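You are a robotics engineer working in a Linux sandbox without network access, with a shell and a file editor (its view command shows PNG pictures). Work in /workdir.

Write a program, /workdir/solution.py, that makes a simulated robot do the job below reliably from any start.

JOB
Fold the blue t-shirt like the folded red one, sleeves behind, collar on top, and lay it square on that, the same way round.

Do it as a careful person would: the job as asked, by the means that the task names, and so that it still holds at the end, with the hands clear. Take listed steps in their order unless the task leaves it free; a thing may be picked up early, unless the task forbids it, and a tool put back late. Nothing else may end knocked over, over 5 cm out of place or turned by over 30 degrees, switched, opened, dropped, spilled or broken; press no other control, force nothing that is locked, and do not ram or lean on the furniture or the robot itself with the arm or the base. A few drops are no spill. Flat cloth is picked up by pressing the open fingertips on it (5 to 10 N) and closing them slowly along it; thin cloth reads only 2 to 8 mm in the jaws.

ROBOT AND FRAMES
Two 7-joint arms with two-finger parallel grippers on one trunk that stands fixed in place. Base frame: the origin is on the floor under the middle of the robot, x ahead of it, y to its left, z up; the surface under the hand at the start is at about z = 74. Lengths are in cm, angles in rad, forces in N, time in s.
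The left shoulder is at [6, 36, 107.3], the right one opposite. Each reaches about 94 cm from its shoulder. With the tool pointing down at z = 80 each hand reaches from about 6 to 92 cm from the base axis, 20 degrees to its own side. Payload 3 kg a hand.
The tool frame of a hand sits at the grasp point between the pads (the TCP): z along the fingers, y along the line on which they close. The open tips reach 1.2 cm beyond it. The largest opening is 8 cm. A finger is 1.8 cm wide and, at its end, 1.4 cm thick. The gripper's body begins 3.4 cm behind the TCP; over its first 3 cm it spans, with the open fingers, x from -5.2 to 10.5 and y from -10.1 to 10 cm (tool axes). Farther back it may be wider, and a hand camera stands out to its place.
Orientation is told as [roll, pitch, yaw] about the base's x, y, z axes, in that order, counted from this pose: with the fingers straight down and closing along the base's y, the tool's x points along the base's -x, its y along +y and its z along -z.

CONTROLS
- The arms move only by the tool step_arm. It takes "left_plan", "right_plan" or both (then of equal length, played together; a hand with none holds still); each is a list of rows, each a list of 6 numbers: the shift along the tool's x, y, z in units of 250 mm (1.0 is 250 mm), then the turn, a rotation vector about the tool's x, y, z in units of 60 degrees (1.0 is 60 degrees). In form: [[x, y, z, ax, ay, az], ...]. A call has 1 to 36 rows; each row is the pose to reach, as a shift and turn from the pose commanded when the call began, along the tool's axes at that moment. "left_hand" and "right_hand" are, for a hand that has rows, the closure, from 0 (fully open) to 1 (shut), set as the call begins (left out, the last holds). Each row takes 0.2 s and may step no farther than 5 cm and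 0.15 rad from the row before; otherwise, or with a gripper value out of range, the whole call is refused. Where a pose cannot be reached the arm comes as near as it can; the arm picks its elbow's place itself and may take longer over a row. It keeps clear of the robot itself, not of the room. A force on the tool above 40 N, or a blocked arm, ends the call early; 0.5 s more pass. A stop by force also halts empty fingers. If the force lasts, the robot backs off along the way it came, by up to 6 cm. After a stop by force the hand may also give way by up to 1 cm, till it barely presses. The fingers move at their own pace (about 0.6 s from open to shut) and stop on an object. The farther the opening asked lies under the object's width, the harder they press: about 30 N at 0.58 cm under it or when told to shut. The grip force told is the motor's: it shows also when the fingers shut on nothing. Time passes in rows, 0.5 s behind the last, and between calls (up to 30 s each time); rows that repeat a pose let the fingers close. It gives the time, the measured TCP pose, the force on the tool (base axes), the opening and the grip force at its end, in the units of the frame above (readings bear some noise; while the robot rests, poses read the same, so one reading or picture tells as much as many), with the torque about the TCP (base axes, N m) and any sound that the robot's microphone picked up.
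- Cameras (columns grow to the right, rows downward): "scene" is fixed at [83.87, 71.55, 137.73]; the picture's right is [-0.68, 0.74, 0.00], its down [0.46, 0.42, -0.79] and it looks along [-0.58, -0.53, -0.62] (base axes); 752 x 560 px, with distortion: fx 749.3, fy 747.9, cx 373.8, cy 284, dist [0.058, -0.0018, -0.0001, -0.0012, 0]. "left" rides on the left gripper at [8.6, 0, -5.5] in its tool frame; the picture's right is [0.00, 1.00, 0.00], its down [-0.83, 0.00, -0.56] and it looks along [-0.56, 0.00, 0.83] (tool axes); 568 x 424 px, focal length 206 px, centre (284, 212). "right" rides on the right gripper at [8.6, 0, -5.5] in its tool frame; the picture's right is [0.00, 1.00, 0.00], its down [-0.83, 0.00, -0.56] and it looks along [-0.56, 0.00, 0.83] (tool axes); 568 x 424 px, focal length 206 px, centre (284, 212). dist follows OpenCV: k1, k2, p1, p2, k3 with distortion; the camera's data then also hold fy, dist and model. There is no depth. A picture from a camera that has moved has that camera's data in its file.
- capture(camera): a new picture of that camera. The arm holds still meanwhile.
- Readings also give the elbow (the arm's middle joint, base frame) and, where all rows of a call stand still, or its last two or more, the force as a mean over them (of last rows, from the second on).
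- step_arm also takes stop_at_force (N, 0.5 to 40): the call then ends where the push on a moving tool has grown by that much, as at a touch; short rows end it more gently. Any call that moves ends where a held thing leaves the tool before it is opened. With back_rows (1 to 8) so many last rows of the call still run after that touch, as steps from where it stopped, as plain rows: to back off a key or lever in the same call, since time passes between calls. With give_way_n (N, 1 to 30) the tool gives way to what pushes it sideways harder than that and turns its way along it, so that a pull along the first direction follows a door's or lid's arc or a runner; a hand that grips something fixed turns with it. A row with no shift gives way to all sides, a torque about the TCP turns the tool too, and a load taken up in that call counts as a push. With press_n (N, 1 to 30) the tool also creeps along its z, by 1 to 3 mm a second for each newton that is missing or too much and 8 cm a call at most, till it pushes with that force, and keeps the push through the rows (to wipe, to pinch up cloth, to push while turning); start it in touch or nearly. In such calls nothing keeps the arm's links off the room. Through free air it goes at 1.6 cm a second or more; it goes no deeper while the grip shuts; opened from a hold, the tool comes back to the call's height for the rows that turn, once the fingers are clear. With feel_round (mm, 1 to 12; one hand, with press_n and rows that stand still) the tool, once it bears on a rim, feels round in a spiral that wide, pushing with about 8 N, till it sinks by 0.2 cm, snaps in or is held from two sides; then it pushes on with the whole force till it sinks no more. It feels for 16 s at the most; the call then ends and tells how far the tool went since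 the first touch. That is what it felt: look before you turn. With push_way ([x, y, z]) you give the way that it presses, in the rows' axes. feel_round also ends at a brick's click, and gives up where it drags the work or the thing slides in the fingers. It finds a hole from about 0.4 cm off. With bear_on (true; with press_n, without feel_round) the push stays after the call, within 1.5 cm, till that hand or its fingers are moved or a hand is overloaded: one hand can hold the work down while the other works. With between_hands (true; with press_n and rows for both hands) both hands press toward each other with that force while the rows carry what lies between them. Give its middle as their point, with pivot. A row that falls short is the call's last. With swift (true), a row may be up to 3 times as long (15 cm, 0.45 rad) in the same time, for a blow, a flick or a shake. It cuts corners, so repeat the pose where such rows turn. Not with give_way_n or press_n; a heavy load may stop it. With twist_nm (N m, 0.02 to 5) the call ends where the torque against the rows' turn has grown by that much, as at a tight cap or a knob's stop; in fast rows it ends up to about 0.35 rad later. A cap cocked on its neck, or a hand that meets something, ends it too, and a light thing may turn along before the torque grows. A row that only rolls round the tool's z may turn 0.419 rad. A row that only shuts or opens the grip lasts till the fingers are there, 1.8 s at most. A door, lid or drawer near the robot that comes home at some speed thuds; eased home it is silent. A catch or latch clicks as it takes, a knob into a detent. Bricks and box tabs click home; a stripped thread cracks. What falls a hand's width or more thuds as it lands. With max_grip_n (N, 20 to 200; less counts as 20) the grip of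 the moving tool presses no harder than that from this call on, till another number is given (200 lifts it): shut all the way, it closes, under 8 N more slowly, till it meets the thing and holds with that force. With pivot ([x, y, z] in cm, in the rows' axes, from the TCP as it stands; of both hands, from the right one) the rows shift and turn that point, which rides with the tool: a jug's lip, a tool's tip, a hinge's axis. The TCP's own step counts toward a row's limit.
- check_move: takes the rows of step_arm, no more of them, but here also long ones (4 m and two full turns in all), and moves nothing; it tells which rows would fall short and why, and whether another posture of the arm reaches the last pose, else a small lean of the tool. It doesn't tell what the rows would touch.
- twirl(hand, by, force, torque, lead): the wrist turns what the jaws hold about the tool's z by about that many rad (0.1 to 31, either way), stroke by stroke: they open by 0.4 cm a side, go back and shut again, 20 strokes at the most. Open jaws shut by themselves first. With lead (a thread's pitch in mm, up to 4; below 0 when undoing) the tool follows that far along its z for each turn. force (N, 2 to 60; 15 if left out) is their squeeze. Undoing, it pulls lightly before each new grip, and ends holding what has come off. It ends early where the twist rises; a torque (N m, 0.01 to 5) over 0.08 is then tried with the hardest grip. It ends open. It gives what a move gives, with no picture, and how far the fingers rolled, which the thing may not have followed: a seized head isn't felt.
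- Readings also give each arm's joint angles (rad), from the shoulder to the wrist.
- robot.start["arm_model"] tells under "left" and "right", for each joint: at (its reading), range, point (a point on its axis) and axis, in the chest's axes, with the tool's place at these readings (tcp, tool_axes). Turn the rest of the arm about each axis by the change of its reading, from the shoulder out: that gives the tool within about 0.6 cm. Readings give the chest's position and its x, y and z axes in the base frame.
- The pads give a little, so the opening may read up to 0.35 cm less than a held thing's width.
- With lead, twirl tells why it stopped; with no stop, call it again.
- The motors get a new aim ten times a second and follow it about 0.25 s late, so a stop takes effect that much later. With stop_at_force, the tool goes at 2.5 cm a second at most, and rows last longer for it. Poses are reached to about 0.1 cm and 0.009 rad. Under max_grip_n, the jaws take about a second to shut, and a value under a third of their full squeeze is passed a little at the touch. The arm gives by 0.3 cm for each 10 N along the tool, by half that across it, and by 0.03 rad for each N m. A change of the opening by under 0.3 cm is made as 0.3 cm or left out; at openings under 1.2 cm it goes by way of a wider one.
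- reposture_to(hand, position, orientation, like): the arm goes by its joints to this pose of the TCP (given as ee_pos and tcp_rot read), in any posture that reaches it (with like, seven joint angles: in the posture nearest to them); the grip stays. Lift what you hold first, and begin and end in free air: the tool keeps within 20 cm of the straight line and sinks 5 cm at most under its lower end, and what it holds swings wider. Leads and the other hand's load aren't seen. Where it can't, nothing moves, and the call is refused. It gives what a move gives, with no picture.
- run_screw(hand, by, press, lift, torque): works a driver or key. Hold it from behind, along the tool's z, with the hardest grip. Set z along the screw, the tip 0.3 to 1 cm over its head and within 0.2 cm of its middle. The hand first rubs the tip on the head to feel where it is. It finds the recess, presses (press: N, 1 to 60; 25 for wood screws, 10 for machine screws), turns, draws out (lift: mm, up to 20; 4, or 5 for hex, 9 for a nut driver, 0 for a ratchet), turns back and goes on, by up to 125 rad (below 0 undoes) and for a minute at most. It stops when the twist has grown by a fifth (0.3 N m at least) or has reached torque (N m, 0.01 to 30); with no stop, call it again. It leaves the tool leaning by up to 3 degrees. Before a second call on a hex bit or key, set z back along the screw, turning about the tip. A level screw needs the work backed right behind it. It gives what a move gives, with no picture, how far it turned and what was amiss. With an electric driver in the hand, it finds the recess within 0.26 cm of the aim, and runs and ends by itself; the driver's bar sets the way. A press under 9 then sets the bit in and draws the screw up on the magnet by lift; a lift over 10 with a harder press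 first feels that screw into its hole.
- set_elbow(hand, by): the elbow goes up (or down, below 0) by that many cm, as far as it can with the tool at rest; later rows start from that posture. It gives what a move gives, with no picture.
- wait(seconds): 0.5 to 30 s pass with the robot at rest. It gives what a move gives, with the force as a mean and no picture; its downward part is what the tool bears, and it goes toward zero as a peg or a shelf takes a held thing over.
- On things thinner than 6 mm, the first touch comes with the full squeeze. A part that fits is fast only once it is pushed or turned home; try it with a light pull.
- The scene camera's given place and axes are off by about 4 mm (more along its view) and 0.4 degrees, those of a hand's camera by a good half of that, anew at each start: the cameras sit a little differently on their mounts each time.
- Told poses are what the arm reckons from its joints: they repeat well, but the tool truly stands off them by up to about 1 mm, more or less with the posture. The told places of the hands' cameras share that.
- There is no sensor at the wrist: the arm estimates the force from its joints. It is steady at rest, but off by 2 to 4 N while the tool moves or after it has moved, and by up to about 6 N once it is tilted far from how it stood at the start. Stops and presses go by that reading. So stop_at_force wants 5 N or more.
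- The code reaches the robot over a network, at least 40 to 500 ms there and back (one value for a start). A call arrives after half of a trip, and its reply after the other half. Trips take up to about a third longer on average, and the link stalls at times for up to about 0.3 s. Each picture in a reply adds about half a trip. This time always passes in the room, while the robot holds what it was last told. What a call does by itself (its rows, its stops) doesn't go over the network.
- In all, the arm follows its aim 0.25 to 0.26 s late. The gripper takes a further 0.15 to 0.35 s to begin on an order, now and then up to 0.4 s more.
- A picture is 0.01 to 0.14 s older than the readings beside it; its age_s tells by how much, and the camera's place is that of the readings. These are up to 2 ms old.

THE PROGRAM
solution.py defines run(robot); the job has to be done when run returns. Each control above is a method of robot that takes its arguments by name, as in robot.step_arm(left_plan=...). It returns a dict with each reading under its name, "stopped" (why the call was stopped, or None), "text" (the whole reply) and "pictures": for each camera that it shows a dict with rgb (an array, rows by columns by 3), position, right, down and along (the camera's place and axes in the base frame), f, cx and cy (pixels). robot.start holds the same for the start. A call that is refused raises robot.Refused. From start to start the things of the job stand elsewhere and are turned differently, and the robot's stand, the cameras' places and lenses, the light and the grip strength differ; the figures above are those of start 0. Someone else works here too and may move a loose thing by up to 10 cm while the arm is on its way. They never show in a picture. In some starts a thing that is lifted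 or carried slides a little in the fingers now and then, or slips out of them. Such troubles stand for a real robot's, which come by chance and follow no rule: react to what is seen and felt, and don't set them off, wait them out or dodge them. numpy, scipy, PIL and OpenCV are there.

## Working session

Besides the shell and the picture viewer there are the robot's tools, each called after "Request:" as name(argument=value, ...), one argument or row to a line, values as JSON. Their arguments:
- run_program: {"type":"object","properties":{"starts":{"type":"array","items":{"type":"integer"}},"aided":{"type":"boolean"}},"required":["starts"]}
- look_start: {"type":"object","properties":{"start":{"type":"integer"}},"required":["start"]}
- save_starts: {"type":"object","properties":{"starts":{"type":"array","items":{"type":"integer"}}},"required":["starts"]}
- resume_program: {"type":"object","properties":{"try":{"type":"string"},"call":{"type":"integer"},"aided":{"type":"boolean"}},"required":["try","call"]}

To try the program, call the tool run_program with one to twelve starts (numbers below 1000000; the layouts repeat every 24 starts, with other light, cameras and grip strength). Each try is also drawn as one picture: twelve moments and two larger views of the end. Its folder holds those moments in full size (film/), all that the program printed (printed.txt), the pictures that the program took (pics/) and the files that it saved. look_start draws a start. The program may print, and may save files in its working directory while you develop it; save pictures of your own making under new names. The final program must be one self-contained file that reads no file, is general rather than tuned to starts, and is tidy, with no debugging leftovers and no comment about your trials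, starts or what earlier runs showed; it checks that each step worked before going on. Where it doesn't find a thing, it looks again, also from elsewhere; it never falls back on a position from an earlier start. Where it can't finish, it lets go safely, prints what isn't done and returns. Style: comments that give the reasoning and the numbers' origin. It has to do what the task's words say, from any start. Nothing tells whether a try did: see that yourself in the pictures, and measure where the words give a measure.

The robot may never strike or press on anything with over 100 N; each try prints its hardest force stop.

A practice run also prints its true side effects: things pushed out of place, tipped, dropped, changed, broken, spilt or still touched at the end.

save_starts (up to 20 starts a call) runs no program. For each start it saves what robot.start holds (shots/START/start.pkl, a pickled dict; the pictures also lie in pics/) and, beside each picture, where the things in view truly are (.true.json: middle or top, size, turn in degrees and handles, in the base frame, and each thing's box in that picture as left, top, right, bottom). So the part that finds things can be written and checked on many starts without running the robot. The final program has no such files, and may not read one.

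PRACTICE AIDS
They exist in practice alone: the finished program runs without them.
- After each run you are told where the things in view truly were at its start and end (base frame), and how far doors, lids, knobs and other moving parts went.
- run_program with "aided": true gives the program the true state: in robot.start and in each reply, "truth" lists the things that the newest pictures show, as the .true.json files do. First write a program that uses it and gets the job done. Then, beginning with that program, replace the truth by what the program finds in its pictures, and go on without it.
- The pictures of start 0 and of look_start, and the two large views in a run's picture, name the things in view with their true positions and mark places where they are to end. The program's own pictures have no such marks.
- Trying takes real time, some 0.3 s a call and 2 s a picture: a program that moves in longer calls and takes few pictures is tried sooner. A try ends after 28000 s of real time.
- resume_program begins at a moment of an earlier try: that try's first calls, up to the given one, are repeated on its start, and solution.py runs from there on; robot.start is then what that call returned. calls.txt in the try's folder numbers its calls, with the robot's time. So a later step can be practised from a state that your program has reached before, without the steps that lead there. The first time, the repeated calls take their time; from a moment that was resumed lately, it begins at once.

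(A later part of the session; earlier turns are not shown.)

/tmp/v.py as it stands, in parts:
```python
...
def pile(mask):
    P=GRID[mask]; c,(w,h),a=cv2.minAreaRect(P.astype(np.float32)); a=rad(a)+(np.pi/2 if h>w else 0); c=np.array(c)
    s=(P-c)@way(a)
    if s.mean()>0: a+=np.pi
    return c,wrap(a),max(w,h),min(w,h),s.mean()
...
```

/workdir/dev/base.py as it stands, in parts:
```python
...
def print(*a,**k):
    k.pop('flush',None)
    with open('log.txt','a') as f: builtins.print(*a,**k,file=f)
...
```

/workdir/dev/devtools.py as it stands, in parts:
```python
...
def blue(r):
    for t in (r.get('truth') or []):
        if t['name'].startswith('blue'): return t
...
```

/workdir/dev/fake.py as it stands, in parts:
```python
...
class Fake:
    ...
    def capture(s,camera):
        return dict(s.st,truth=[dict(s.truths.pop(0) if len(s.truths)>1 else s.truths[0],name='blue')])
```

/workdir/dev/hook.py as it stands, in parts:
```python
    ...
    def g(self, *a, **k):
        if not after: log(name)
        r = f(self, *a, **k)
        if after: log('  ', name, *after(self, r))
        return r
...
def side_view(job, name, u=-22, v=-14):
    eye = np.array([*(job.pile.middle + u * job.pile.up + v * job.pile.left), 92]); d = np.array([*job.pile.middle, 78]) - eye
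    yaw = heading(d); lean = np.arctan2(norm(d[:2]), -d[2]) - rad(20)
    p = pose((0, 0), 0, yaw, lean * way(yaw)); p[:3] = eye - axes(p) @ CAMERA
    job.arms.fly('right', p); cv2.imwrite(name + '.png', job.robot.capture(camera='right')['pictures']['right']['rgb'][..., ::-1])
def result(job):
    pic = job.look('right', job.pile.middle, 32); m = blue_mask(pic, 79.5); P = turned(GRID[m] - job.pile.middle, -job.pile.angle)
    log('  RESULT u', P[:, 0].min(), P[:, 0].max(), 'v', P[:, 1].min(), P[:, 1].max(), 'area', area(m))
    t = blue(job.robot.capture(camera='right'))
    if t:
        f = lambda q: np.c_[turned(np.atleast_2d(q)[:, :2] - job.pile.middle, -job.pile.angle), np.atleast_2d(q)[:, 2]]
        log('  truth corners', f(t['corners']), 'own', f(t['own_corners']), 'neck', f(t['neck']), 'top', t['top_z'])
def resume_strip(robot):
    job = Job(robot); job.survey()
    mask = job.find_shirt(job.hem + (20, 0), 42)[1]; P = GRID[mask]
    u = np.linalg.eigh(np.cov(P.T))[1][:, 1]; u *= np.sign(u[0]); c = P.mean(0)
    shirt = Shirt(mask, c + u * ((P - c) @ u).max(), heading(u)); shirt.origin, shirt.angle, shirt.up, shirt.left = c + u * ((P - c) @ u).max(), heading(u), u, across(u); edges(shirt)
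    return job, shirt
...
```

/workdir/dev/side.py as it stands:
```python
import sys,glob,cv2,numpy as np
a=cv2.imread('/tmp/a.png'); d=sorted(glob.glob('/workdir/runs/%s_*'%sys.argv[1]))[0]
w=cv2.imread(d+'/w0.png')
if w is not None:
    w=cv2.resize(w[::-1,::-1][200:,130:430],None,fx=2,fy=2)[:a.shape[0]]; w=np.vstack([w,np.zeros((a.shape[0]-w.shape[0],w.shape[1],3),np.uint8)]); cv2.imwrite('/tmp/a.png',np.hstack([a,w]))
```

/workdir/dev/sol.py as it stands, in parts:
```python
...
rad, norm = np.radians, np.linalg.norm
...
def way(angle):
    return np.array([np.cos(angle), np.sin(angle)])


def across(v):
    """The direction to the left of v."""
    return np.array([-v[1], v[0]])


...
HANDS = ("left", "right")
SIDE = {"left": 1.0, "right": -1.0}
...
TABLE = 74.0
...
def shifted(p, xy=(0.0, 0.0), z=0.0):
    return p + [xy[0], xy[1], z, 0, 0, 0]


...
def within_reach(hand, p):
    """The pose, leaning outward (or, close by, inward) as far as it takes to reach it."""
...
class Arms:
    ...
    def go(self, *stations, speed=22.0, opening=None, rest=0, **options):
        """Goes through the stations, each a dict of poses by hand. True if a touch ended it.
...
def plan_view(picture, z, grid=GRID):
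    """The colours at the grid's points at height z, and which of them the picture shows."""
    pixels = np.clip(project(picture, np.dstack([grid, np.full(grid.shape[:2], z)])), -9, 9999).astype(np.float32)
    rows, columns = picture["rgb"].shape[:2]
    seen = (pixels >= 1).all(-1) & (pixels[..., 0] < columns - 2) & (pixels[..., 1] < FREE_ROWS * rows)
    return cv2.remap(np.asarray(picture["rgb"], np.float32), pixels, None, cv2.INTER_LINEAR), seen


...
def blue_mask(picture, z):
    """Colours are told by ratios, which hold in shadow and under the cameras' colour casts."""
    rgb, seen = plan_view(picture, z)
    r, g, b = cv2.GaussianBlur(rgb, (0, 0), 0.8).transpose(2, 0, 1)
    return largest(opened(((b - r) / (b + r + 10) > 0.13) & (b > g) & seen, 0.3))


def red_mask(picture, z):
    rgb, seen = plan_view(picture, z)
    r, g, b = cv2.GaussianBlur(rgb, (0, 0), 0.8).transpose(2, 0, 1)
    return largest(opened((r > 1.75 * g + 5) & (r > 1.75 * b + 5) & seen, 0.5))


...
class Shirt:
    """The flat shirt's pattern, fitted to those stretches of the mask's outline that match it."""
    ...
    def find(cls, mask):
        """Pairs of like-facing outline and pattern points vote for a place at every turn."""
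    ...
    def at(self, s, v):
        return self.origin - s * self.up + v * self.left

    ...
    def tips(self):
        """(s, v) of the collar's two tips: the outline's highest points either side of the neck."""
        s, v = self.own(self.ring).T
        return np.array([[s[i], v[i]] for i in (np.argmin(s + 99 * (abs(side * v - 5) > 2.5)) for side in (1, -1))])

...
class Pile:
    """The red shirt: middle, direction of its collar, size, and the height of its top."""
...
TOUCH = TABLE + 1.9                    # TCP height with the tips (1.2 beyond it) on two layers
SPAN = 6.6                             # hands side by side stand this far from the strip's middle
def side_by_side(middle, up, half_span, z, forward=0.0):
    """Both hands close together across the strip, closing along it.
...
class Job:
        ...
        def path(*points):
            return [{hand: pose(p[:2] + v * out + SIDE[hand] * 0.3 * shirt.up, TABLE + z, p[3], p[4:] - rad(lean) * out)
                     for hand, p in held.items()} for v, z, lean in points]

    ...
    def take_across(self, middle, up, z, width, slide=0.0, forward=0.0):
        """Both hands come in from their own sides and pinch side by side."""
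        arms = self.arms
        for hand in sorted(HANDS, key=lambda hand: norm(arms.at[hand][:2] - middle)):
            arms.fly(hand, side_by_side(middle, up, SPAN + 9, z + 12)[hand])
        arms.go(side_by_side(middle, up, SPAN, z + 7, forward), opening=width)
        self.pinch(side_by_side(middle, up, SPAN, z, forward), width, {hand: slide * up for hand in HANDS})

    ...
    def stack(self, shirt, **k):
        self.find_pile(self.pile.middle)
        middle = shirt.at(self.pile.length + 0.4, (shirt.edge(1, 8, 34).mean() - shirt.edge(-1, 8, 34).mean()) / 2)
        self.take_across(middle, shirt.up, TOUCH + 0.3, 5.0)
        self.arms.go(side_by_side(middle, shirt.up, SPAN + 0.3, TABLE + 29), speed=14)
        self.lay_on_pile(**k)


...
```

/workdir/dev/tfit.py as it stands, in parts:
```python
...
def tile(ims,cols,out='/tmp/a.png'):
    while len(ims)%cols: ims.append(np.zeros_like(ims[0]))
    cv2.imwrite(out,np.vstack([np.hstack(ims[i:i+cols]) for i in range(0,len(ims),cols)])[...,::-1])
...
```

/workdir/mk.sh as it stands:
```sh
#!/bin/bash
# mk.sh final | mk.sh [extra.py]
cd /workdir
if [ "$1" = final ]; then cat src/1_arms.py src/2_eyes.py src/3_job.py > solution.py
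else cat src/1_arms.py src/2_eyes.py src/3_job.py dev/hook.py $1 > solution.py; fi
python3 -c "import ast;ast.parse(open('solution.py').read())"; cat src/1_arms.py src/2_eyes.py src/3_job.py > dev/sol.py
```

View /tmp/a.png

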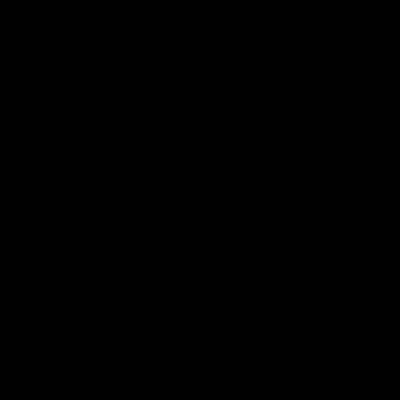

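```bash
cd /workdir; tail -4 runs/031_start5/calls.txt; grep -a pinch runs/031_start5/log.txt; python3 -c "
import cv2,numpy as np,glob
d='runs/031_start5/'
im=[cv2.convertScaleAbs(cv2.imread(f),alpha=1.5)[0:560,150:750] for f in (d+'s0.png',d+'s1.png',sorted(glob.glob(d+'film/*'))[-1])]
cv2.imwrite('/tmp/a.png',np.hstack(im))"
```

```text
84 186.4 s step_arm
85 186.5 s capture
86 189.9 s step_arm
87 193.8 s step_arm
   pinch L[64.2, 23.5, 75.9] y-95 l[-2, -22] w0.65 R[62.9, 10.7, 76.0] y84 l[2, 22] w0.71Traceback (most recent call last):
  File "<string>", line 5, in <module>
    cv2.imwrite('/tmp/a.png',np.hstack(im))
                             ~~~~~~~~~^^^^
    return _nx.concatenate(arrs, 1, dtype=dtype, casting=casting)
           ~~~~~~~~~~~~~~~^^^^^^^^^^^^^^^^^^^^^^^^^^^^^^^^^^^^^^^
ValueError: all the input array dimensions except for the concatenation axis must match exactly, but along dimension 0, the array at index 0 has size 560 and the array at index 2 has size 400
```

View /tmp/a.png

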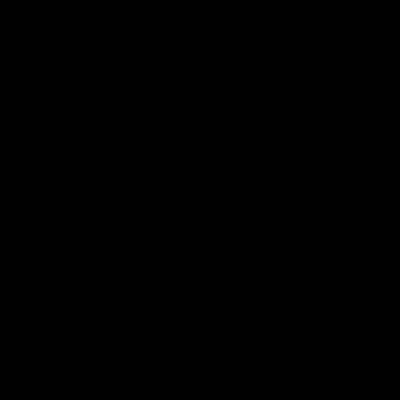

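```bash
cd /workdir; cat > dev/mont.py <<'EOF'
import sys,cv2,numpy as np,glob
# mont.py height cols file[:x0,y0,x1,y1] ...
H=int(sys.argv[1]); cols=int(sys.argv[2]); ims=[]
for a in sys.argv[3:]:
    f,*c=a.split(':'); g=sorted(glob.glob(f)); im=cv2.imread(g[-1]) if g else None
    if im is None: continue
    if c: x0,y0,x1,y1=map(int,c[0].split(',')); im=im[y0:y1,x0:x1]
    if not f.startswith('/tmp'): im=cv2.convertScaleAbs(im,alpha=170/np.percentile(im,90))
    ims.append(cv2.resize(im,(im.shape[1]*H//im.shape[0],H),interpolation=cv2.INTER_AREA))
rows=[np.hstack(ims[i:i+cols]) for i in range(0,len(ims),cols)]; W=max(r.shape[1] for r in rows)
cv2.imwrite('/tmp/m.png',np.vstack([np.pad(r,((0,0),(0,W-r.shape[1]),(0,0))) for r in rows]))
EOF
python3 dev/mont.py 400 3 runs/031_start5/s0.png runs/031_start5/s1.png 'runs/031_start5/film/*'
```

```text
(no output)
```

View /tmp/m.png

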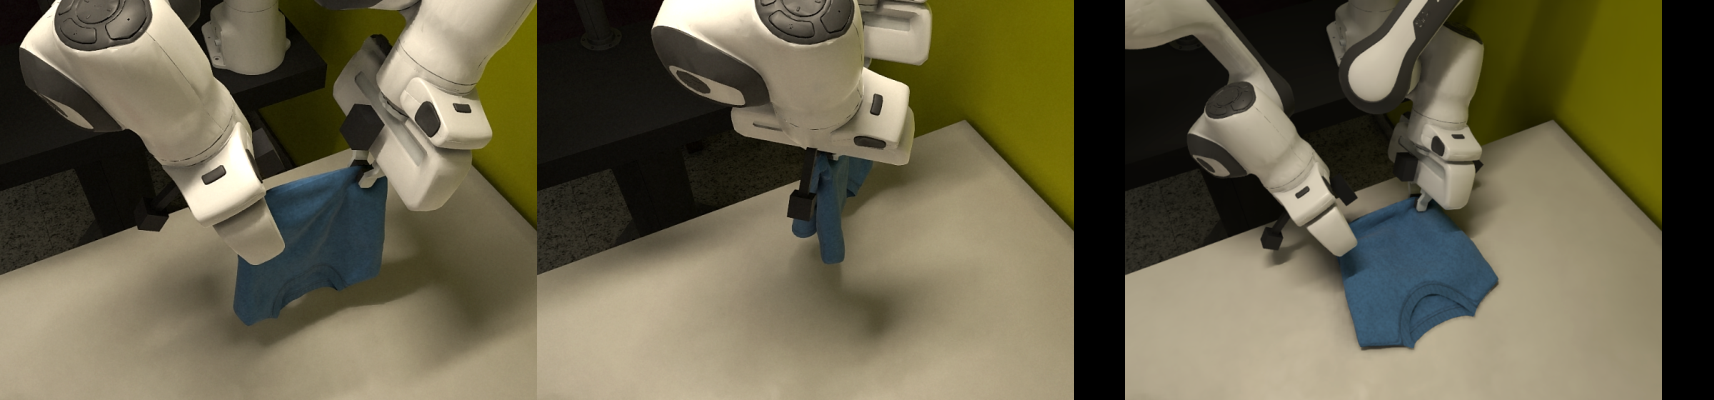

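```bash
cd /workdir; cat > /tmp/r.py <<'EOF'
import sys,json; sys.path.insert(0,'/workdir/dev')
from sol import *
L=json.load(open('/workdir/dev/layouts.json'))
for n,l in enumerate(L):
    c=np.array(l['pile'][:2]); u=way(rad(l['yaw'])); o=[]
    for z,most in ((19,45),(19,58),(19,68),(10,58),(3,45),(3,58)):
        a=16
        while max(norm(within_reach(h,p)[4:]) for h,p in side_by_side(c+a*u,u,6.9,78.2+z,30).items())>rad(most): a-=.5
        o.append(a)
    print(n,o,end=' | ' if n%2==0 else '\n')
EOF
python3 /tmp/r.py
cat > dev/chain.py <<'EOF'
import numpy as np
def sim(rows,start,model,drag,L=22.,N=12,mu=.6,T=None,dt=.002):
    pts=np.array([start]+list(rows),float); T=T or .2*len(rows)+.8
    x=np.c_[np.full(N+1,start[0]),start[1]-np.arange(N+1)*L/N].astype(float); v=np.zeros_like(x)
    f=pts[0].copy(); g=pts[0].copy(); out=[]; delay,t1,t2=model
    for k in range(int(T/dt)):
        t=np.floor(max(k*dt-delay,0)/.1+.5)*.1; aim=np.array([np.interp(t,np.arange(len(pts))*.2,pts[:,j]) for j in (0,1)])
        f+=(aim-f)*dt/t1; g+=(f-g)*dt/t2
        d=np.gradient(x,axis=0); d/=np.linalg.norm(d,axis=1)[:,None]; n=np.c_[-d[:,1],d[:,0]]
        v[:,1]-=981*dt; v-=drag*dt*n*(v*n).sum(1)[:,None]
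        p=x+v*dt; p[0]=g
        for it in range(6):
            for par in (0,1):
                i=np.arange(par,N,2); e=p[i+1]-p[i]; l=np.linalg.norm(e,axis=1)[:,None]; c=e*(1-L/N/l)
                w=np.where(i==0,0,.5)[:,None]; p[i]+=w*c; p[i+1]-=(1-w)*c
        p[1:-1]+=.002*(p[2:]+p[:-2]-2*p[1:-1])
        floor=np.where(p[:,0]<11.5,.5,np.maximum(.5-(p[:,0]-11.5)*3,-3.7)); pen=np.maximum(floor-p[:,1],0); p[:,1]+=pen
        sl=p[:,0]-x[:,0]; p[:,0]-=np.sign(sl)*np.minimum(abs(sl),mu*pen)
        v=(p-x)/dt; x=p
        if k%25==0: out.append(x.copy())
    return np.array(out)
MODELS=[(0,.125,.125),(0,.24,.01),(.13,.1,.02),(.08,.085,.085)]
def show(cands,fn='/tmp/a.png'):
    import cv2; rowsim=[]
    for start,rows in cands:
        ims=[]
        for m in MODELS[:3]:
            for drag in (.5,4):
                o=sim(rows,start,m,drag); im=np.full((170,270,3),255,np.uint8); P=lambda q:np.c_[(q[:,0]+30)*5,145-q[:,1]*5].astype(np.int32)
                cv2.polylines(im,[P(np.array([[-11.5,-4],[-11.5,0],[11.5,0],[11.5,-4]]))],False,(0,0,255),1)
                for k,q in enumerate(o[::2]): cv2.polylines(im,[P(q)],False,(200,200,200),1)
                cv2.polylines(im,[P(o[:,-1])],False,(0,160,0),1); cv2.polylines(im,[P(o[:,0])],False,(0,0,0),1); cv2.polylines(im,[P(o[-1])],False,(255,0,0),2); ims.append(im)
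        rowsim.append(np.hstack(ims))
    cv2.imwrite(fn,np.vstack(rowsim))
if __name__=='__main__':
    tail=[(-3.5,8),(-6.5,5.5),(-8.3,3.8),(-9.3,3)]
    show([((-11,25),[(2,24),(2,22),(1,13)]+tail),
          ((0,25),[(-13,25),(-13,25),(0,24),(0,20),(-1,12)]+tail),
          ((-28,25),[(-14,25),(0,24),(0,20),(-1,12)]+tail),
          ((-28,25),[(-14,25),(0,24),(-1,13),(-6,6),(-9.3,3)]),
          ((0,25),[(-14,25),(-14,25),(0,24),(-1,13),(-6,6),(-9.3,3)])])
EOF
time python3 dev/chain.py
```

```text
0 [16, 16, 16, 16, 16, 16] | 1 [10.0, 11.5, 11.5, 10.0, 7.5, 8.0]
2 [11.5, 13.5, 13.5, 12.0, 9.5, 10.5] | 3 [6.5, 8.0, 8.0, 6.5, 4.0, 4.5]
4 [16, 16, 16, 16, 16, 16] | 5 [0.5, 2.0, 2.0, 0.0, -2.5, -2.5]
6 [16, 16, 16, 16, 15.5, 16] | 7 [1.0, 3.5, 3.5, 1.0, -2.0, -1.5]
8 [16, 16, 16, 16, 16, 16] | 9 [8.0, 13.0, 13.5, 10.0, 2.5, 5.0]
10 [16, 16, 16, 16, 16, 16] | 11 [3.5, 5.0, 5.0, 3.5, 1.5, 1.5]
12 [-1.5, 0.0, 0.0, -1.5, -3.5, -3.0] | 13 [16, 16, 16, 16, 16, 16]
14 [4.0, 6.0, 6.0, 4.0, 1.0, 1.0] | 15 [16, 16, 16, 16, 16, 16]
16 [16, 16, 16, 16, 14.0, 14.5] | 17 [16, 16, 16, 16, 16, 16]
18 [-3.5, -2.0, -2.0, -3.5, -6.0, -6.0] | 19 [16, 16, 16, 16, 16, 16]
20 [2.5, 4.0, 4.0, 2.5, 0.0, 0.5] | 21 [8.5, 9.5, 10.0, 8.5, 6.0, 6.5]
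22 [16, 16, 16, 16, 16, 16] | 23 [-0.5, 1.0, 1.0, -0.5, -3.5, -3.0]
real	0m9.712s
user	0m9.794s
sys	0m0.020s
```

View /tmp/a.png

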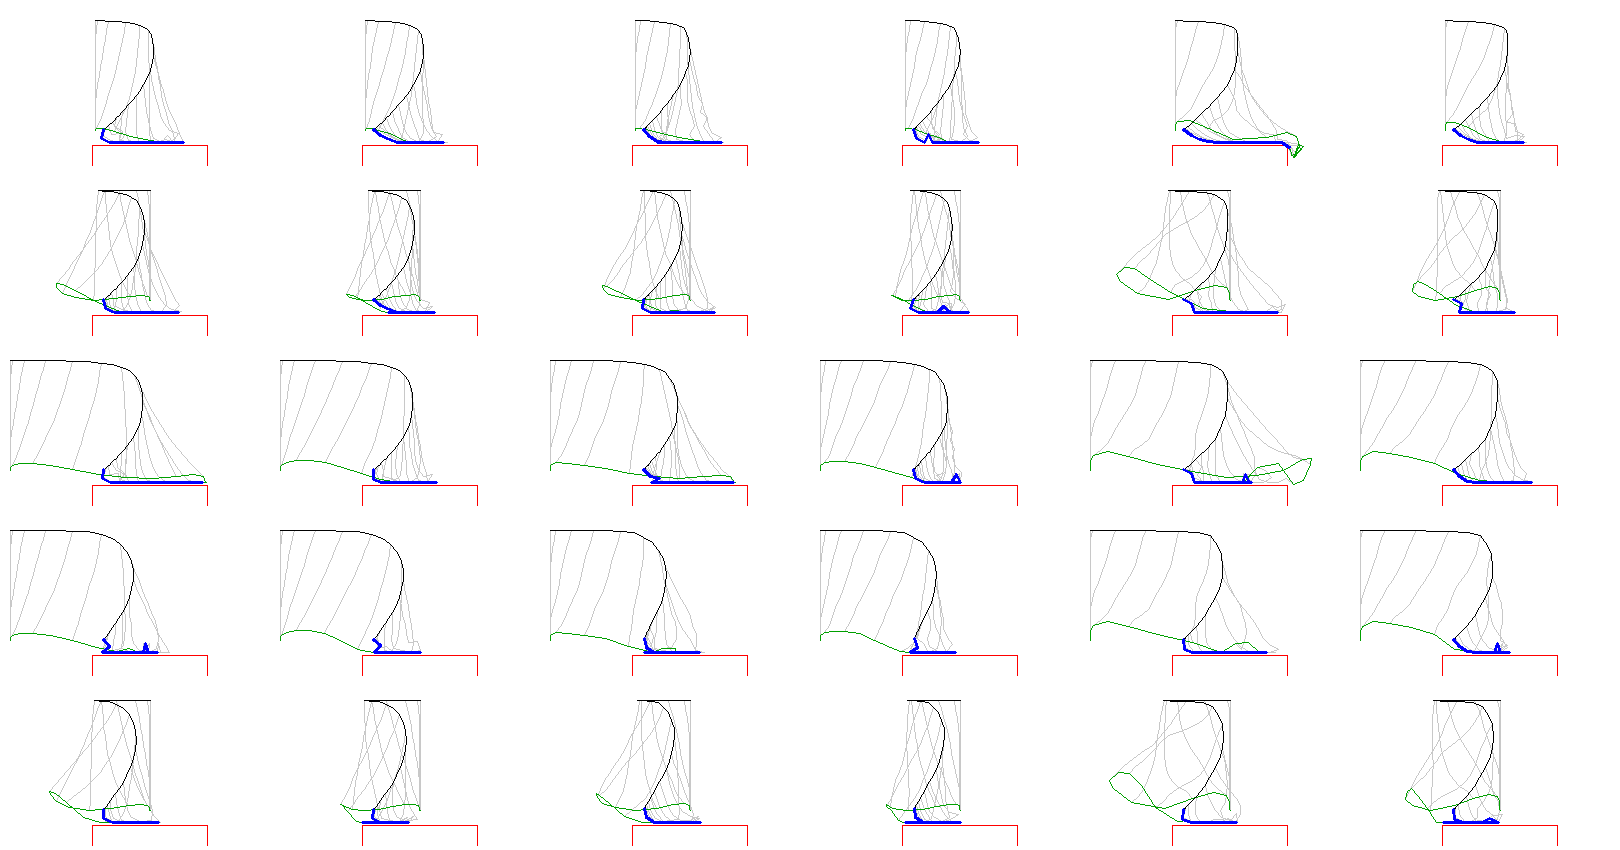

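```bash
cd /workdir; cat > dev/x2.py <<'EOF'
@guarded
def run(robot):
    job, shirt = resume_strip(robot); arms=job.arms; pile=job.pile
    middle = shirt.at(23, 0)
    job.take_across(middle, shirt.up, TOUCH + 0.3, 5.0)
    arms.go(side_by_side(middle, shirt.up, SPAN + 0.3, TABLE + 29), speed=14)
    u=way(0); S=lambda x,z,f=20:side_by_side(np.array([x,8]),u,SPAN+.3,TABLE+z,f)
    for name,start,path in (('step',54,[S(68,29)]),('run',44,[S(58,29),S(72,29)])):
        arms.go(S(start,29),speed=12,rest=8); t=blue(robot.capture(camera='scene')); t0=robot.wait(seconds=.5)['clock']; log(name,'rest',np.array(t['neck']),np.array(t['own_corners'])[:,0],t0)
        arms.go(*path,speed=74); log('  end',arms.last['clock']-t0,np.array(arms.last['left_ee_pos']),np.array(arms.last['right_ee_pos']), (blue(arms.last) or {}).get('neck'))
        for k in range(8):
            r=robot.capture(camera='scene'); t=blue(r); log('   ',r['pictures']['scene'].get('age_s'),np.array(t['neck']),np.array(t['own_corners'])[:,0])
    def station(a,z,f): return {h:within_reach(h,p) for h,p in side_by_side(pile.middle+a*pile.up,pile.up,SPAN+.3,pile.top+z,f).items()}
    arms.go(station(1,27,35),speed=14,rest=5)
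    arms.go(*[station(*k) for k in ((1,23,35),(-3,19,30),(-9,14,25),(-14,8.5,18),(-17.5,4.5,12),(-19,2.5,5))],speed=14)
    arms.go(*[station(*k) for k in ((-15,2.3,20),(-8,2.3,25))],speed=8)
    arms.go(station(-9.3,3,18),speed=8)
    arms.go(*[{hand: shifted(arms.at[hand], -back * u + SIDE[hand] * apart * across(u), z) for hand in HANDS}
                  for back, apart, z in ((0, 0, 0), (0, 0, 0), (1.5, 0, 0), (3, 0, 0.5), (4, 1, 3), (4, 3, 7), (4, 9, 11))], opening=5)
    result(job); side_view(job,'w0')
EOF
./mk.sh dev/x2.py
```

```text
(no output)
```

Request:
resume_program(
  try="029_start5",
  call=66,
  aided=true,
)

```text
start 5: the program ran to its end; ended at 226 s after 51 calls; force stops 0; side effects: none; picture: runs/032_start5/film.png
truly, at the start (base frame, cm): blue t-shirt middle [69.5, 9.6, 76.8], its own corners (two of the hem, then the upper outer ends) [[65.8, 6.0, 74.2], [67.0, 12.0, 74.2], [62.9, 13.4, 75.0], [72.0, 3.1, 74.1]], the middle of its top edge [75.0, 12.4, 75.5], 20% lying open; folded red t-shirt middle [73.7, -31.2, 77.1], turned -88.0 degrees; folded cream t-shirt middle [74.7, -30.7, 75.0], turned -90.0 degrees
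truly, at the end (base frame, cm): blue t-shirt middle [69.3, -31.4, 77.9], its own corners (two of the hem, then the upper outer ends) [[74.9, -25.7, 78.6], [76.3, -36.7, 78.6], [76.6, -32.9, 78.3], [74.2, -30.1, 78.8]], the middle of its top edge [81.0, -30.3, 78.3], 32% lying open; folded red t-shirt middle [80.0, -30.6, 77.1], turned -86.0 degrees; folded cream t-shirt middle [78.9, -30.2, 75.0], turned -89.0 degrees
```

```bash
cd /workdir; tail -n +7 runs/032_start5/log.txt | cut -c1-330; sed -n '82,112p' runs/032_start5/calls.txt | tr '\n' ';';  python3 dev/sheet.py 032 p4 "cols=1,S=10,half=20,z=79.5"; python3 dev/side.py 032
```

```text
step rest [57.7, 7.9, 81.7] [54.6, 54.9, 55.2, 54.2] 188.7
  end 1.8 [68.0, 14.8, 102.9] [68.1, 1.1, 102.8] [69.4, 8.1, 81.4]
    0.04 [67.4, 8.0, 81.6] [66.1, 66.4, 67.0, 66.5]
    0.03 [67.9, 8.0, 81.5] [66.5, 66.5, 67.1, 66.8]
    0.03 [71.3, 8.2, 81.6] [68.9, 69.0, 69.7, 68.4]
    0.05 [73.4, 8.4, 81.9] [70.2, 70.4, 71.3, 69.6]
    0.04 [72.5, 8.3, 81.7] [69.4, 69.9, 70.6, 69.2]
    0.03 [70.0, 8.1, 81.5] [67.8, 68.3, 69.0, 67.8]
    0.03 [68.8, 8.1, 81.5] [67.2, 67.3, 67.8, 67.2]
    0.05 [69.8, 8.1, 81.4] [68.1, 68.0, 68.6, 67.9]
run rest [47.3, 8.1, 81.6] [44.7, 45.1, 45.7, 44.5] 196.9
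  end 1.2 [71.9, 14.8, 103.1] [71.9, 1.2, 103.0] [77.8, 8.2, 82.2]
    0.04 [70.8, 8.0, 81.5] [69.7, 69.5, 70.5, 70.6]
    0.03 [71.4, 8.0, 81.6] [70.3, 70.3, 70.9, 70.8]
    0.03 [75.6, 8.1, 81.6] [73.1, 73.2, 74.0, 72.7]
    0.03 [78.0, 8.3, 82.0] [74.2, 74.8, 75.7, 74.1]
    0.04 [76.7, 8.2, 81.7] [73.4, 74.0, 74.9, 73.5]
    0.03 [73.9, 8.0, 81.4] [72.1, 72.1, 72.9, 72.0]
    0.05 [72.8, 8.0, 81.5] [71.3, 71.1, 71.8, 71.3]
    0.05 [74.0, 8.0, 81.4] [72.1, 72.0, 72.8, 71.9]
p4 right t 221.8 top 80.7 own [[74.9, -25.7, 78.6], [76.3, -36.7, 78.6], [76.6, -32.9, 78.3], [74.2, -30.1, 78.8]] neck [81.0, -30.3, 78.3]
  RESULT u -12.94 8.24 v -11.13 10.87 area 386.69
  truth corners [[-12.8, 9.7, 78.3], [-12.7, -9.3, 76.9], [5.3, -11.7, 76.8], [5.5, 11.0, 78.3]] own [[1.4, 5.4, 78.6], [2.2, -5.6, 78.6], [2.7, -1.9, 78.3], [0.5, 1.1, 78.8]] neck [[7.3, 0.5, 78.3]] top 80.7
82 184.1 s step_arm;83 187.4 s step_arm;84 187.5 s capture;85 188.7 s wait;86 190.5 s step_arm;87 190.6 s capture;88 190.7 s capture;89 190.8 s capture;90 190.9 s capture;91 191.1 s capture;92 191.2 s capture;93 191.3 s capture;94 191.4 s capture;95 195.7 s step_arm;96 195.8 s capture;97 196.9 s wait;98 198.1 s step_arm;99 198.3 s capture;100 198.4 s capture;101 198.5 s capture;102 198.7 s capture;103 198.8 s capture;104 198.9 s capture;105 199.0 s capture;106 199.2 s capture;107 204.6 s step_arm;108 208.5 s step_arm;109 210.8 s step_arm;110 211.7 s step_arm;111 214.9 s step_arm;112 217.6 s reposture_to;
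```

```bash
cd /workdir; cat > dev/chain.py <<'EOF'
import numpy as np
def sim(pts,par,T,ground=True,L=22.7,N=10,mu=.7,dt=.003,every=1):
    # pts: B x K x 2 ; par: B x 6 (delay,t1,t2,c1,c2,bend)
    B,K,_=pts.shape; delay,t1,t2,c1,c2,kb=[par[:,i] for i in range(6)]
    x=np.zeros((B,N+1,2)); x[:,:,0]=pts[:,:1,0]; x[:,:,1]=pts[:,:1,1]-np.arange(N+1)*L/N; v=np.zeros_like(x)
    f=pts[:,0].copy(); g=f.copy(); out=[]; b=np.arange(B)
    for k in range(int(T/dt)):
        t=np.clip((k*dt-delay)/.2,0,K-1.0001); i=t.astype(int); aim=pts[b,i]+(t-i)[:,None]*(pts[b,i+1]-pts[b,i])
        f+=(aim-f)*(dt/t1)[:,None]; g+=(f-g)*(dt/t2)[:,None]
        d=np.gradient(x,axis=1); d/=np.linalg.norm(d,axis=2)[...,None]; n=np.stack([-d[...,1],d[...,0]],-1); vn=(v*n).sum(2)
        v[...,1]-=981*dt; v-=dt*n*(vn*(c1[:,None]+c2[:,None]*abs(vn)/100))[...,None]
        cu=x[:,2:]+x[:,:-2]-2*x[:,1:-1]; a=cu*(kb*dt)[:,None,None]; v[:,1:-1]+=2*a; v[:,2:]-=a; v[:,:-2]-=a
        p=x+v*dt; p[:,0]=g
        for it in range(4):
            for s in (0,1):
                e=p[:,s+1::2]-p[:,s:-1:2]; c=e*(1-L/N/np.linalg.norm(e,axis=2))[...,None]; w=np.full((1,e.shape[1],1),.5)
                if s==0: w[0,0]=0
                p[:,s:-1:2]+=w*c; p[:,s+1::2]-=(1-w)*c
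        if ground:
            pen=np.maximum(.5-p[...,1],0); p[...,1]+=pen; sl=p[...,0]-x[...,0]; p[...,0]-=np.sign(sl)*np.minimum(abs(sl),mu*pen)
        v=(p-x)/dt; x=p
        if k%every==0: out.append(x.copy())
    return np.array(out)
def cem(cost,m,s,lo,hi,n=160,it=12,seed=0):
    r=np.random.default_rng(seed); m=np.array(m,float); s=np.array(s,float)
    for _ in range(it):
        X=np.clip(m+s*r.normal(size=(n,len(m))),lo,hi); c=cost(X); e=X[np.argsort(c)[:n//8]]; m=e.mean(0); s=e.std(0)*1.1+1e-4
    return m,np.sort(c)[0]
if __name__=='__main__':
    D=[([54,68],.7,.115,np.array([69.4,67.4,67.9,71.3,73.4,72.5,70,68.8,69.8])-2.8),([44,58,72],.9,.125,np.array([77.8,70.8,71.4,75.6,78,76.7,73.9,72.8,74])-3.1)]
    def cost(X,pr=False):
        c=0
        for xs,t0,d,y in D:
            pts=np.tile(np.c_[xs,np.zeros(len(xs))],(len(X),1,1)); o=sim(pts,X,2.1,False)[:,:,-1,0]
            i=((t0+d*np.arange(9))[None]+X[:,6:7])/.003; q=o[i.astype(int),np.arange(len(X))[:,None]]; c=c+((q-y)**2).sum(1)
            if pr: print(q.round(1),y,'peak',o.max()-xs[-1],o.argmax()*.003)
        return c
    for seed in (0,1,2):
        m,c=cem(cost,[.08,.1,.08,1,3,300,0],[.05,.05,.05,1,3,300,.03],[0,.01,.01,0,0,0,-.05],[.25,.3,.3,8,30,3000,.08],seed=seed); print(m.round(3).tolist(),c); cost(m[None],True)
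EOF
time python3 dev/chain.py
```

```text
[0.0, 0.01, 0.01, 1.364, 6.39, 1339.923, 0.08] 46.419392547556185
[[68.9 65.7 64.5 66.8 68.7 69.5 69.8 68.3 67. ]] [66.6 64.6 65.1 68.5 70.6 69.7 67.2 66.  67. ] peak 6.69874983222725 0.519
[[71.  68.4 69.2 72.3 73.8 73.9 72.5 70.9 70.7]] [74.7 67.7 68.3 72.5 74.9 73.6 70.8 69.7 70.9] peak 7.579580802855162 0.6900000000000001
[0.001, 0.01, 0.011, 1.266, 6.57, 1044.337, 0.08] 46.604703474685536
[[68.8 65.8 64.4 66.7 68.8 69.5 69.8 68.4 66.9]] [66.6 64.6 65.1 68.5 70.6 69.7 67.2 66.  67. ] peak 6.8105545349075385 0.525
[[70.9 68.4 69.2 72.2 73.8 73.9 72.5 70.9 70.6]] [74.7 67.7 68.3 72.5 74.9 73.6 70.8 69.7 70.9] peak 7.610175626301668 0.6930000000000001
[0.001, 0.011, 0.011, 2.442, 3.9, 1041.611, 0.079] 50.06370052317607
[[68.9 65.9 64.5 66.6 68.6 69.3 69.5 68.4 67.3]] [66.6 64.6 65.1 68.5 70.6 69.7 67.2 66.  67. ] peak 7.510516996301817 0.522
[[70.7 68.4 69.4 72.2 73.6 73.6 72.4 71.2 71. ]] [74.7 67.7 68.3 72.5 74.9 73.6 70.8 69.7 70.9] peak 8.558888536590274 0.681
real	0m34.907s
user	0m34.589s
sys	0m0.345s
```

View /tmp/a.png

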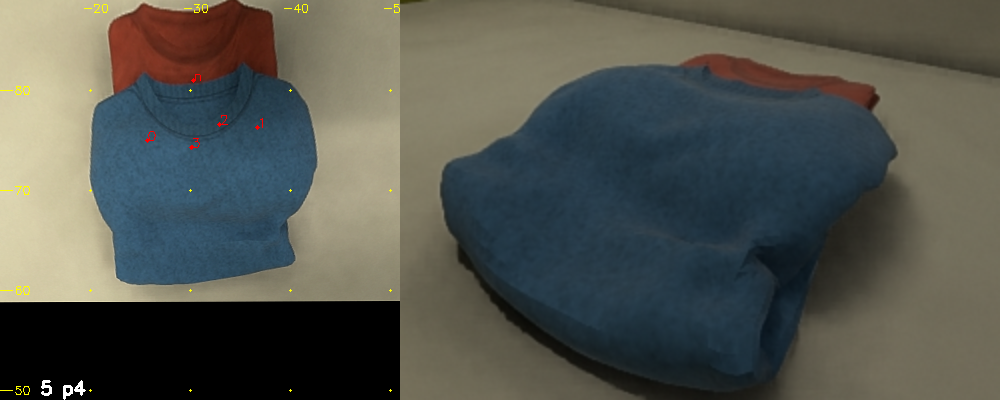

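```bash
cd /workdir; cat > /tmp/f.py <<'EOF'
import sys,glob,pickle,json; sys.path.insert(0,'/workdir/dev')
from sol import *
def seam(picture, origin, up, z, depths):
    t = rad(np.arange(-70, 71, 5)); best=[]
    for depth in depths:
      sc=[]
      for shift in np.arange(-1.5,1.6,.3):
        r = np.array([-.6,0,.6])[:,None]
        s = depth-5.9+(5.9+r)*np.cos(t); v = shift+(5.75+r)*np.sin(t)
        g = origin - s[...,None]*up + v[...,None]*across(up)
        L = np.log(plan_view(picture,z,g)[0].sum(2)+10); d=(L[0]+L[2])/2-L[1]
        sc.append(np.mean(np.clip(d,-.15,.15)))
      best.append(max(sc))
    return np.array(best)
ds=np.arange(5.4,8.6,.2)
for f in sorted(glob.glob('/workdir/runs/010_*/a3.pkl'))+['/workdir/runs/029_start2/p15.pkl','/workdir/runs/029_start5/p7.pkl']:
    p=pickle.load(open(f,'rb')); s=Shirt.find(blue_mask(p,74.5)); o=s.at(*s.tips().mean(0))
    a=seam(p,o,s.up,74.8,ds); b=seam(p,o,s.up,74.8,ds+8)
    g=np.array([[s.at(42.5-d+k,v) for v in np.arange(-12,12,.5)] for d in np.arange(0,2.5,.1) for k in (-.6,0,.6)]); L=np.log(plan_view(p,74.8,g)[0].sum(2)+10).reshape(-1,3,g.shape[1]); 
    print(f[14:],'arc %.3f at %.1f  plain %.3f'%(a.max(),ds[a.argmax()],b.max()))
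for f in sorted(glob.glob('/workdir/runs/028_*/s3.pkl')):
    p=pickle.load(open(f,'rb')); P=Pile(red_mask(p,77.6)); o=P.middle+P.up*P.length/2
    a=seam(p,o,P.up,78,ds); b=seam(p,o,P.up,78,ds+6); print('%.3f@%.1f/%.3f'%(a.max(),ds[a.argmax()],b.max()),end=' ')
EOF
python3 /tmp/f.py
```

```text
010_start1/a3.pkl arc 0.028 at 5.4  plain 0.020
010_start10/a3.pkl arc 0.021 at 6.2  plain 0.017
010_start11/a3.pkl arc 0.035 at 5.4  plain 0.029
010_start16/a3.pkl arc 0.025 at 5.4  plain 0.012
010_start2/a3.pkl arc 0.021 at 8.0  plain 0.018
010_start3/a3.pkl arc 0.018 at 7.4  plain 0.027
010_start4/a3.pkl arc 0.014 at 5.4  plain 0.012
010_start5/a3.pkl arc 0.024 at 8.4  plain 0.029
010_start6/a3.pkl arc 0.033 at 8.2  plain 0.021
010_start7/a3.pkl arc 0.012 at 8.4  plain 0.020
010_start8/a3.pkl arc 0.013 at 8.2  plain 0.020
010_start9/a3.pkl arc 0.016 at 5.4  plain 0.018
029_start2/p15.pkl arc 0.018 at 6.0  plain 0.025
029_start5/p7.pkl arc 0.097 at 6.8  plain 0.018
0.102@7.4/0.017 0.108@7.4/0.018 0.114@7.4/0.023 0.099@7.4/0.023 0.110@7.4/0.019 0.105@7.4/0.024 0.093@7.4/0.035 0.102@7.6/0.029 0.103@7.2/0.016 0.096@7.6/0.021 0.105@7.4/0.019 0.106@7.4/0.019 
```

```bash
cd /workdir; cat > /tmp/o.py <<'EOF'
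import sys; sys.path.insert(0,'/workdir/dev')
from chain import *
PAR=np.array([[0.02,.115,.115,1.4,6,1000],[0.02,.22,.01,1.4,6,1000],[.13,.1,.02,1.4,6,1000],[.08,.085,.085,1.4,3,600]])
def ev(P):
    B=len(P); o=sim(np.repeat(P,4,0),np.tile(PAR,(B,1)),.2*P.shape[1]+.5,every=10)
    x=o[-1]; tuck=np.maximum(x[:,-5:-1,0]-x[:,-4:,0]+1.5,0).sum(1)
    return x[:,-1,0].reshape(B,4),tuck.reshape(B,4)
def rep(name,rows):
    l,t=ev(np.array([rows],float)); print(name,l.round(1),t.round(1))
tail=[(-4,8),(-8,5),(-11,3)]
rep('030',[(-13,25),(0,24),(0,22),(-1,13)]+tail)
rep('high',[(-14,27),(0,27),(0,26.5),(-1,14)]+tail)
rep('high2',[(-14,27),(0,27),(0,27),(0,23),(-1,12)]+tail)
rep('run',[(-28,27),(-14,27),(0,27),(0,25),(-1,13)]+tail)
rep('run2',[(-28,27),(-14,27),(0,27),(0,27),(0,22),(-1,11)]+tail)
for K in (5,6):
    def build(X):
        P=X.reshape(len(X),-1,2).copy(); P=np.concatenate([P,np.tile([[[-7,5],[-11,3]]],(len(X),1,1))],1)
        for k in range(1,P.shape[1]):
            d=P[:,k]-P[:,k-1]; n=np.linalg.norm(d,axis=1)[:,None]; P[:,k]=P[:,k-1]+d*np.minimum(1,14.7/np.maximum(n,1e-6))
        return P
    def cost(X):
        l,t=ev(build(X)); s=l-1.5*t; return -(s.min(1)+s.mean(1))/2
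    m0=np.array([(-28,27),(-14,27),(0,27),(0,26),(-1,13),(-4,8)][:K] if K==5 else [(-28,27),(-28,27),(-14,27),(0,27),(0,26),(-1,13)],float).ravel()
    m,c=cem(cost,m0,np.full(len(m0),4.),np.tile([-32,6],K),np.tile([0,40],K),n=120,it=14); P=build(m[None]); print(K,P[0].round(1).tolist(),c); rep('opt',P[0])
EOF
time python3 /tmp/o.py
```

```text
030 [[-6.9 -6.8 -6.9 -2.8]] [[15.1 15.1 15.1 11.3]]
high [[-2.3 -2.2  2.2  5.6]] [[11.3 11.3  7.5  3.8]]
high2 [[3.8 2.5 5.3 6.2]] [[0. 0. 0. 0.]]
run [[-2.3 -2.2  2.2  8.4]] [[11.3 11.3  7.5  0. ]]
run2 [[4.4 2.6 6.2 6.8]] [[0. 0. 0. 0.]]
5 [[-26.3, 28.4], [-11.8, 25.8], [-0.1, 17.5], [-0.0, 31.4], [-0.4, 16.7], [-7.0, 5.0], [-11.0, 3.0]] -7.553644664236716
opt [[ 5.   4.8 10.3 10.2]] [[0. 0. 0. 0.]]
6 [[-9.5, 24.0], [-24.2, 23.9], [-9.9, 27.1], [-0.0, 17.7], [-0.1, 32.4], [-0.4, 17.8], [-7.0, 5.0], [-11.0, 3.0]] -7.7508083821527585
opt [[ 6.8  5.4 10.9 11.2]] [[0. 0. 0. 0.]]/workdir/dev/chain.py:10: RuntimeWarning: invalid value encountered in divide
  d=np.gradient(x,axis=1); d/=np.linalg.norm(d,axis=2)[...,None]; n=np.stack([-d[...,1],d[...,0]],-1); vn=(v*n).sum(2)

real	0m32.639s
user	0m32.464s
sys	0m0.149s
```

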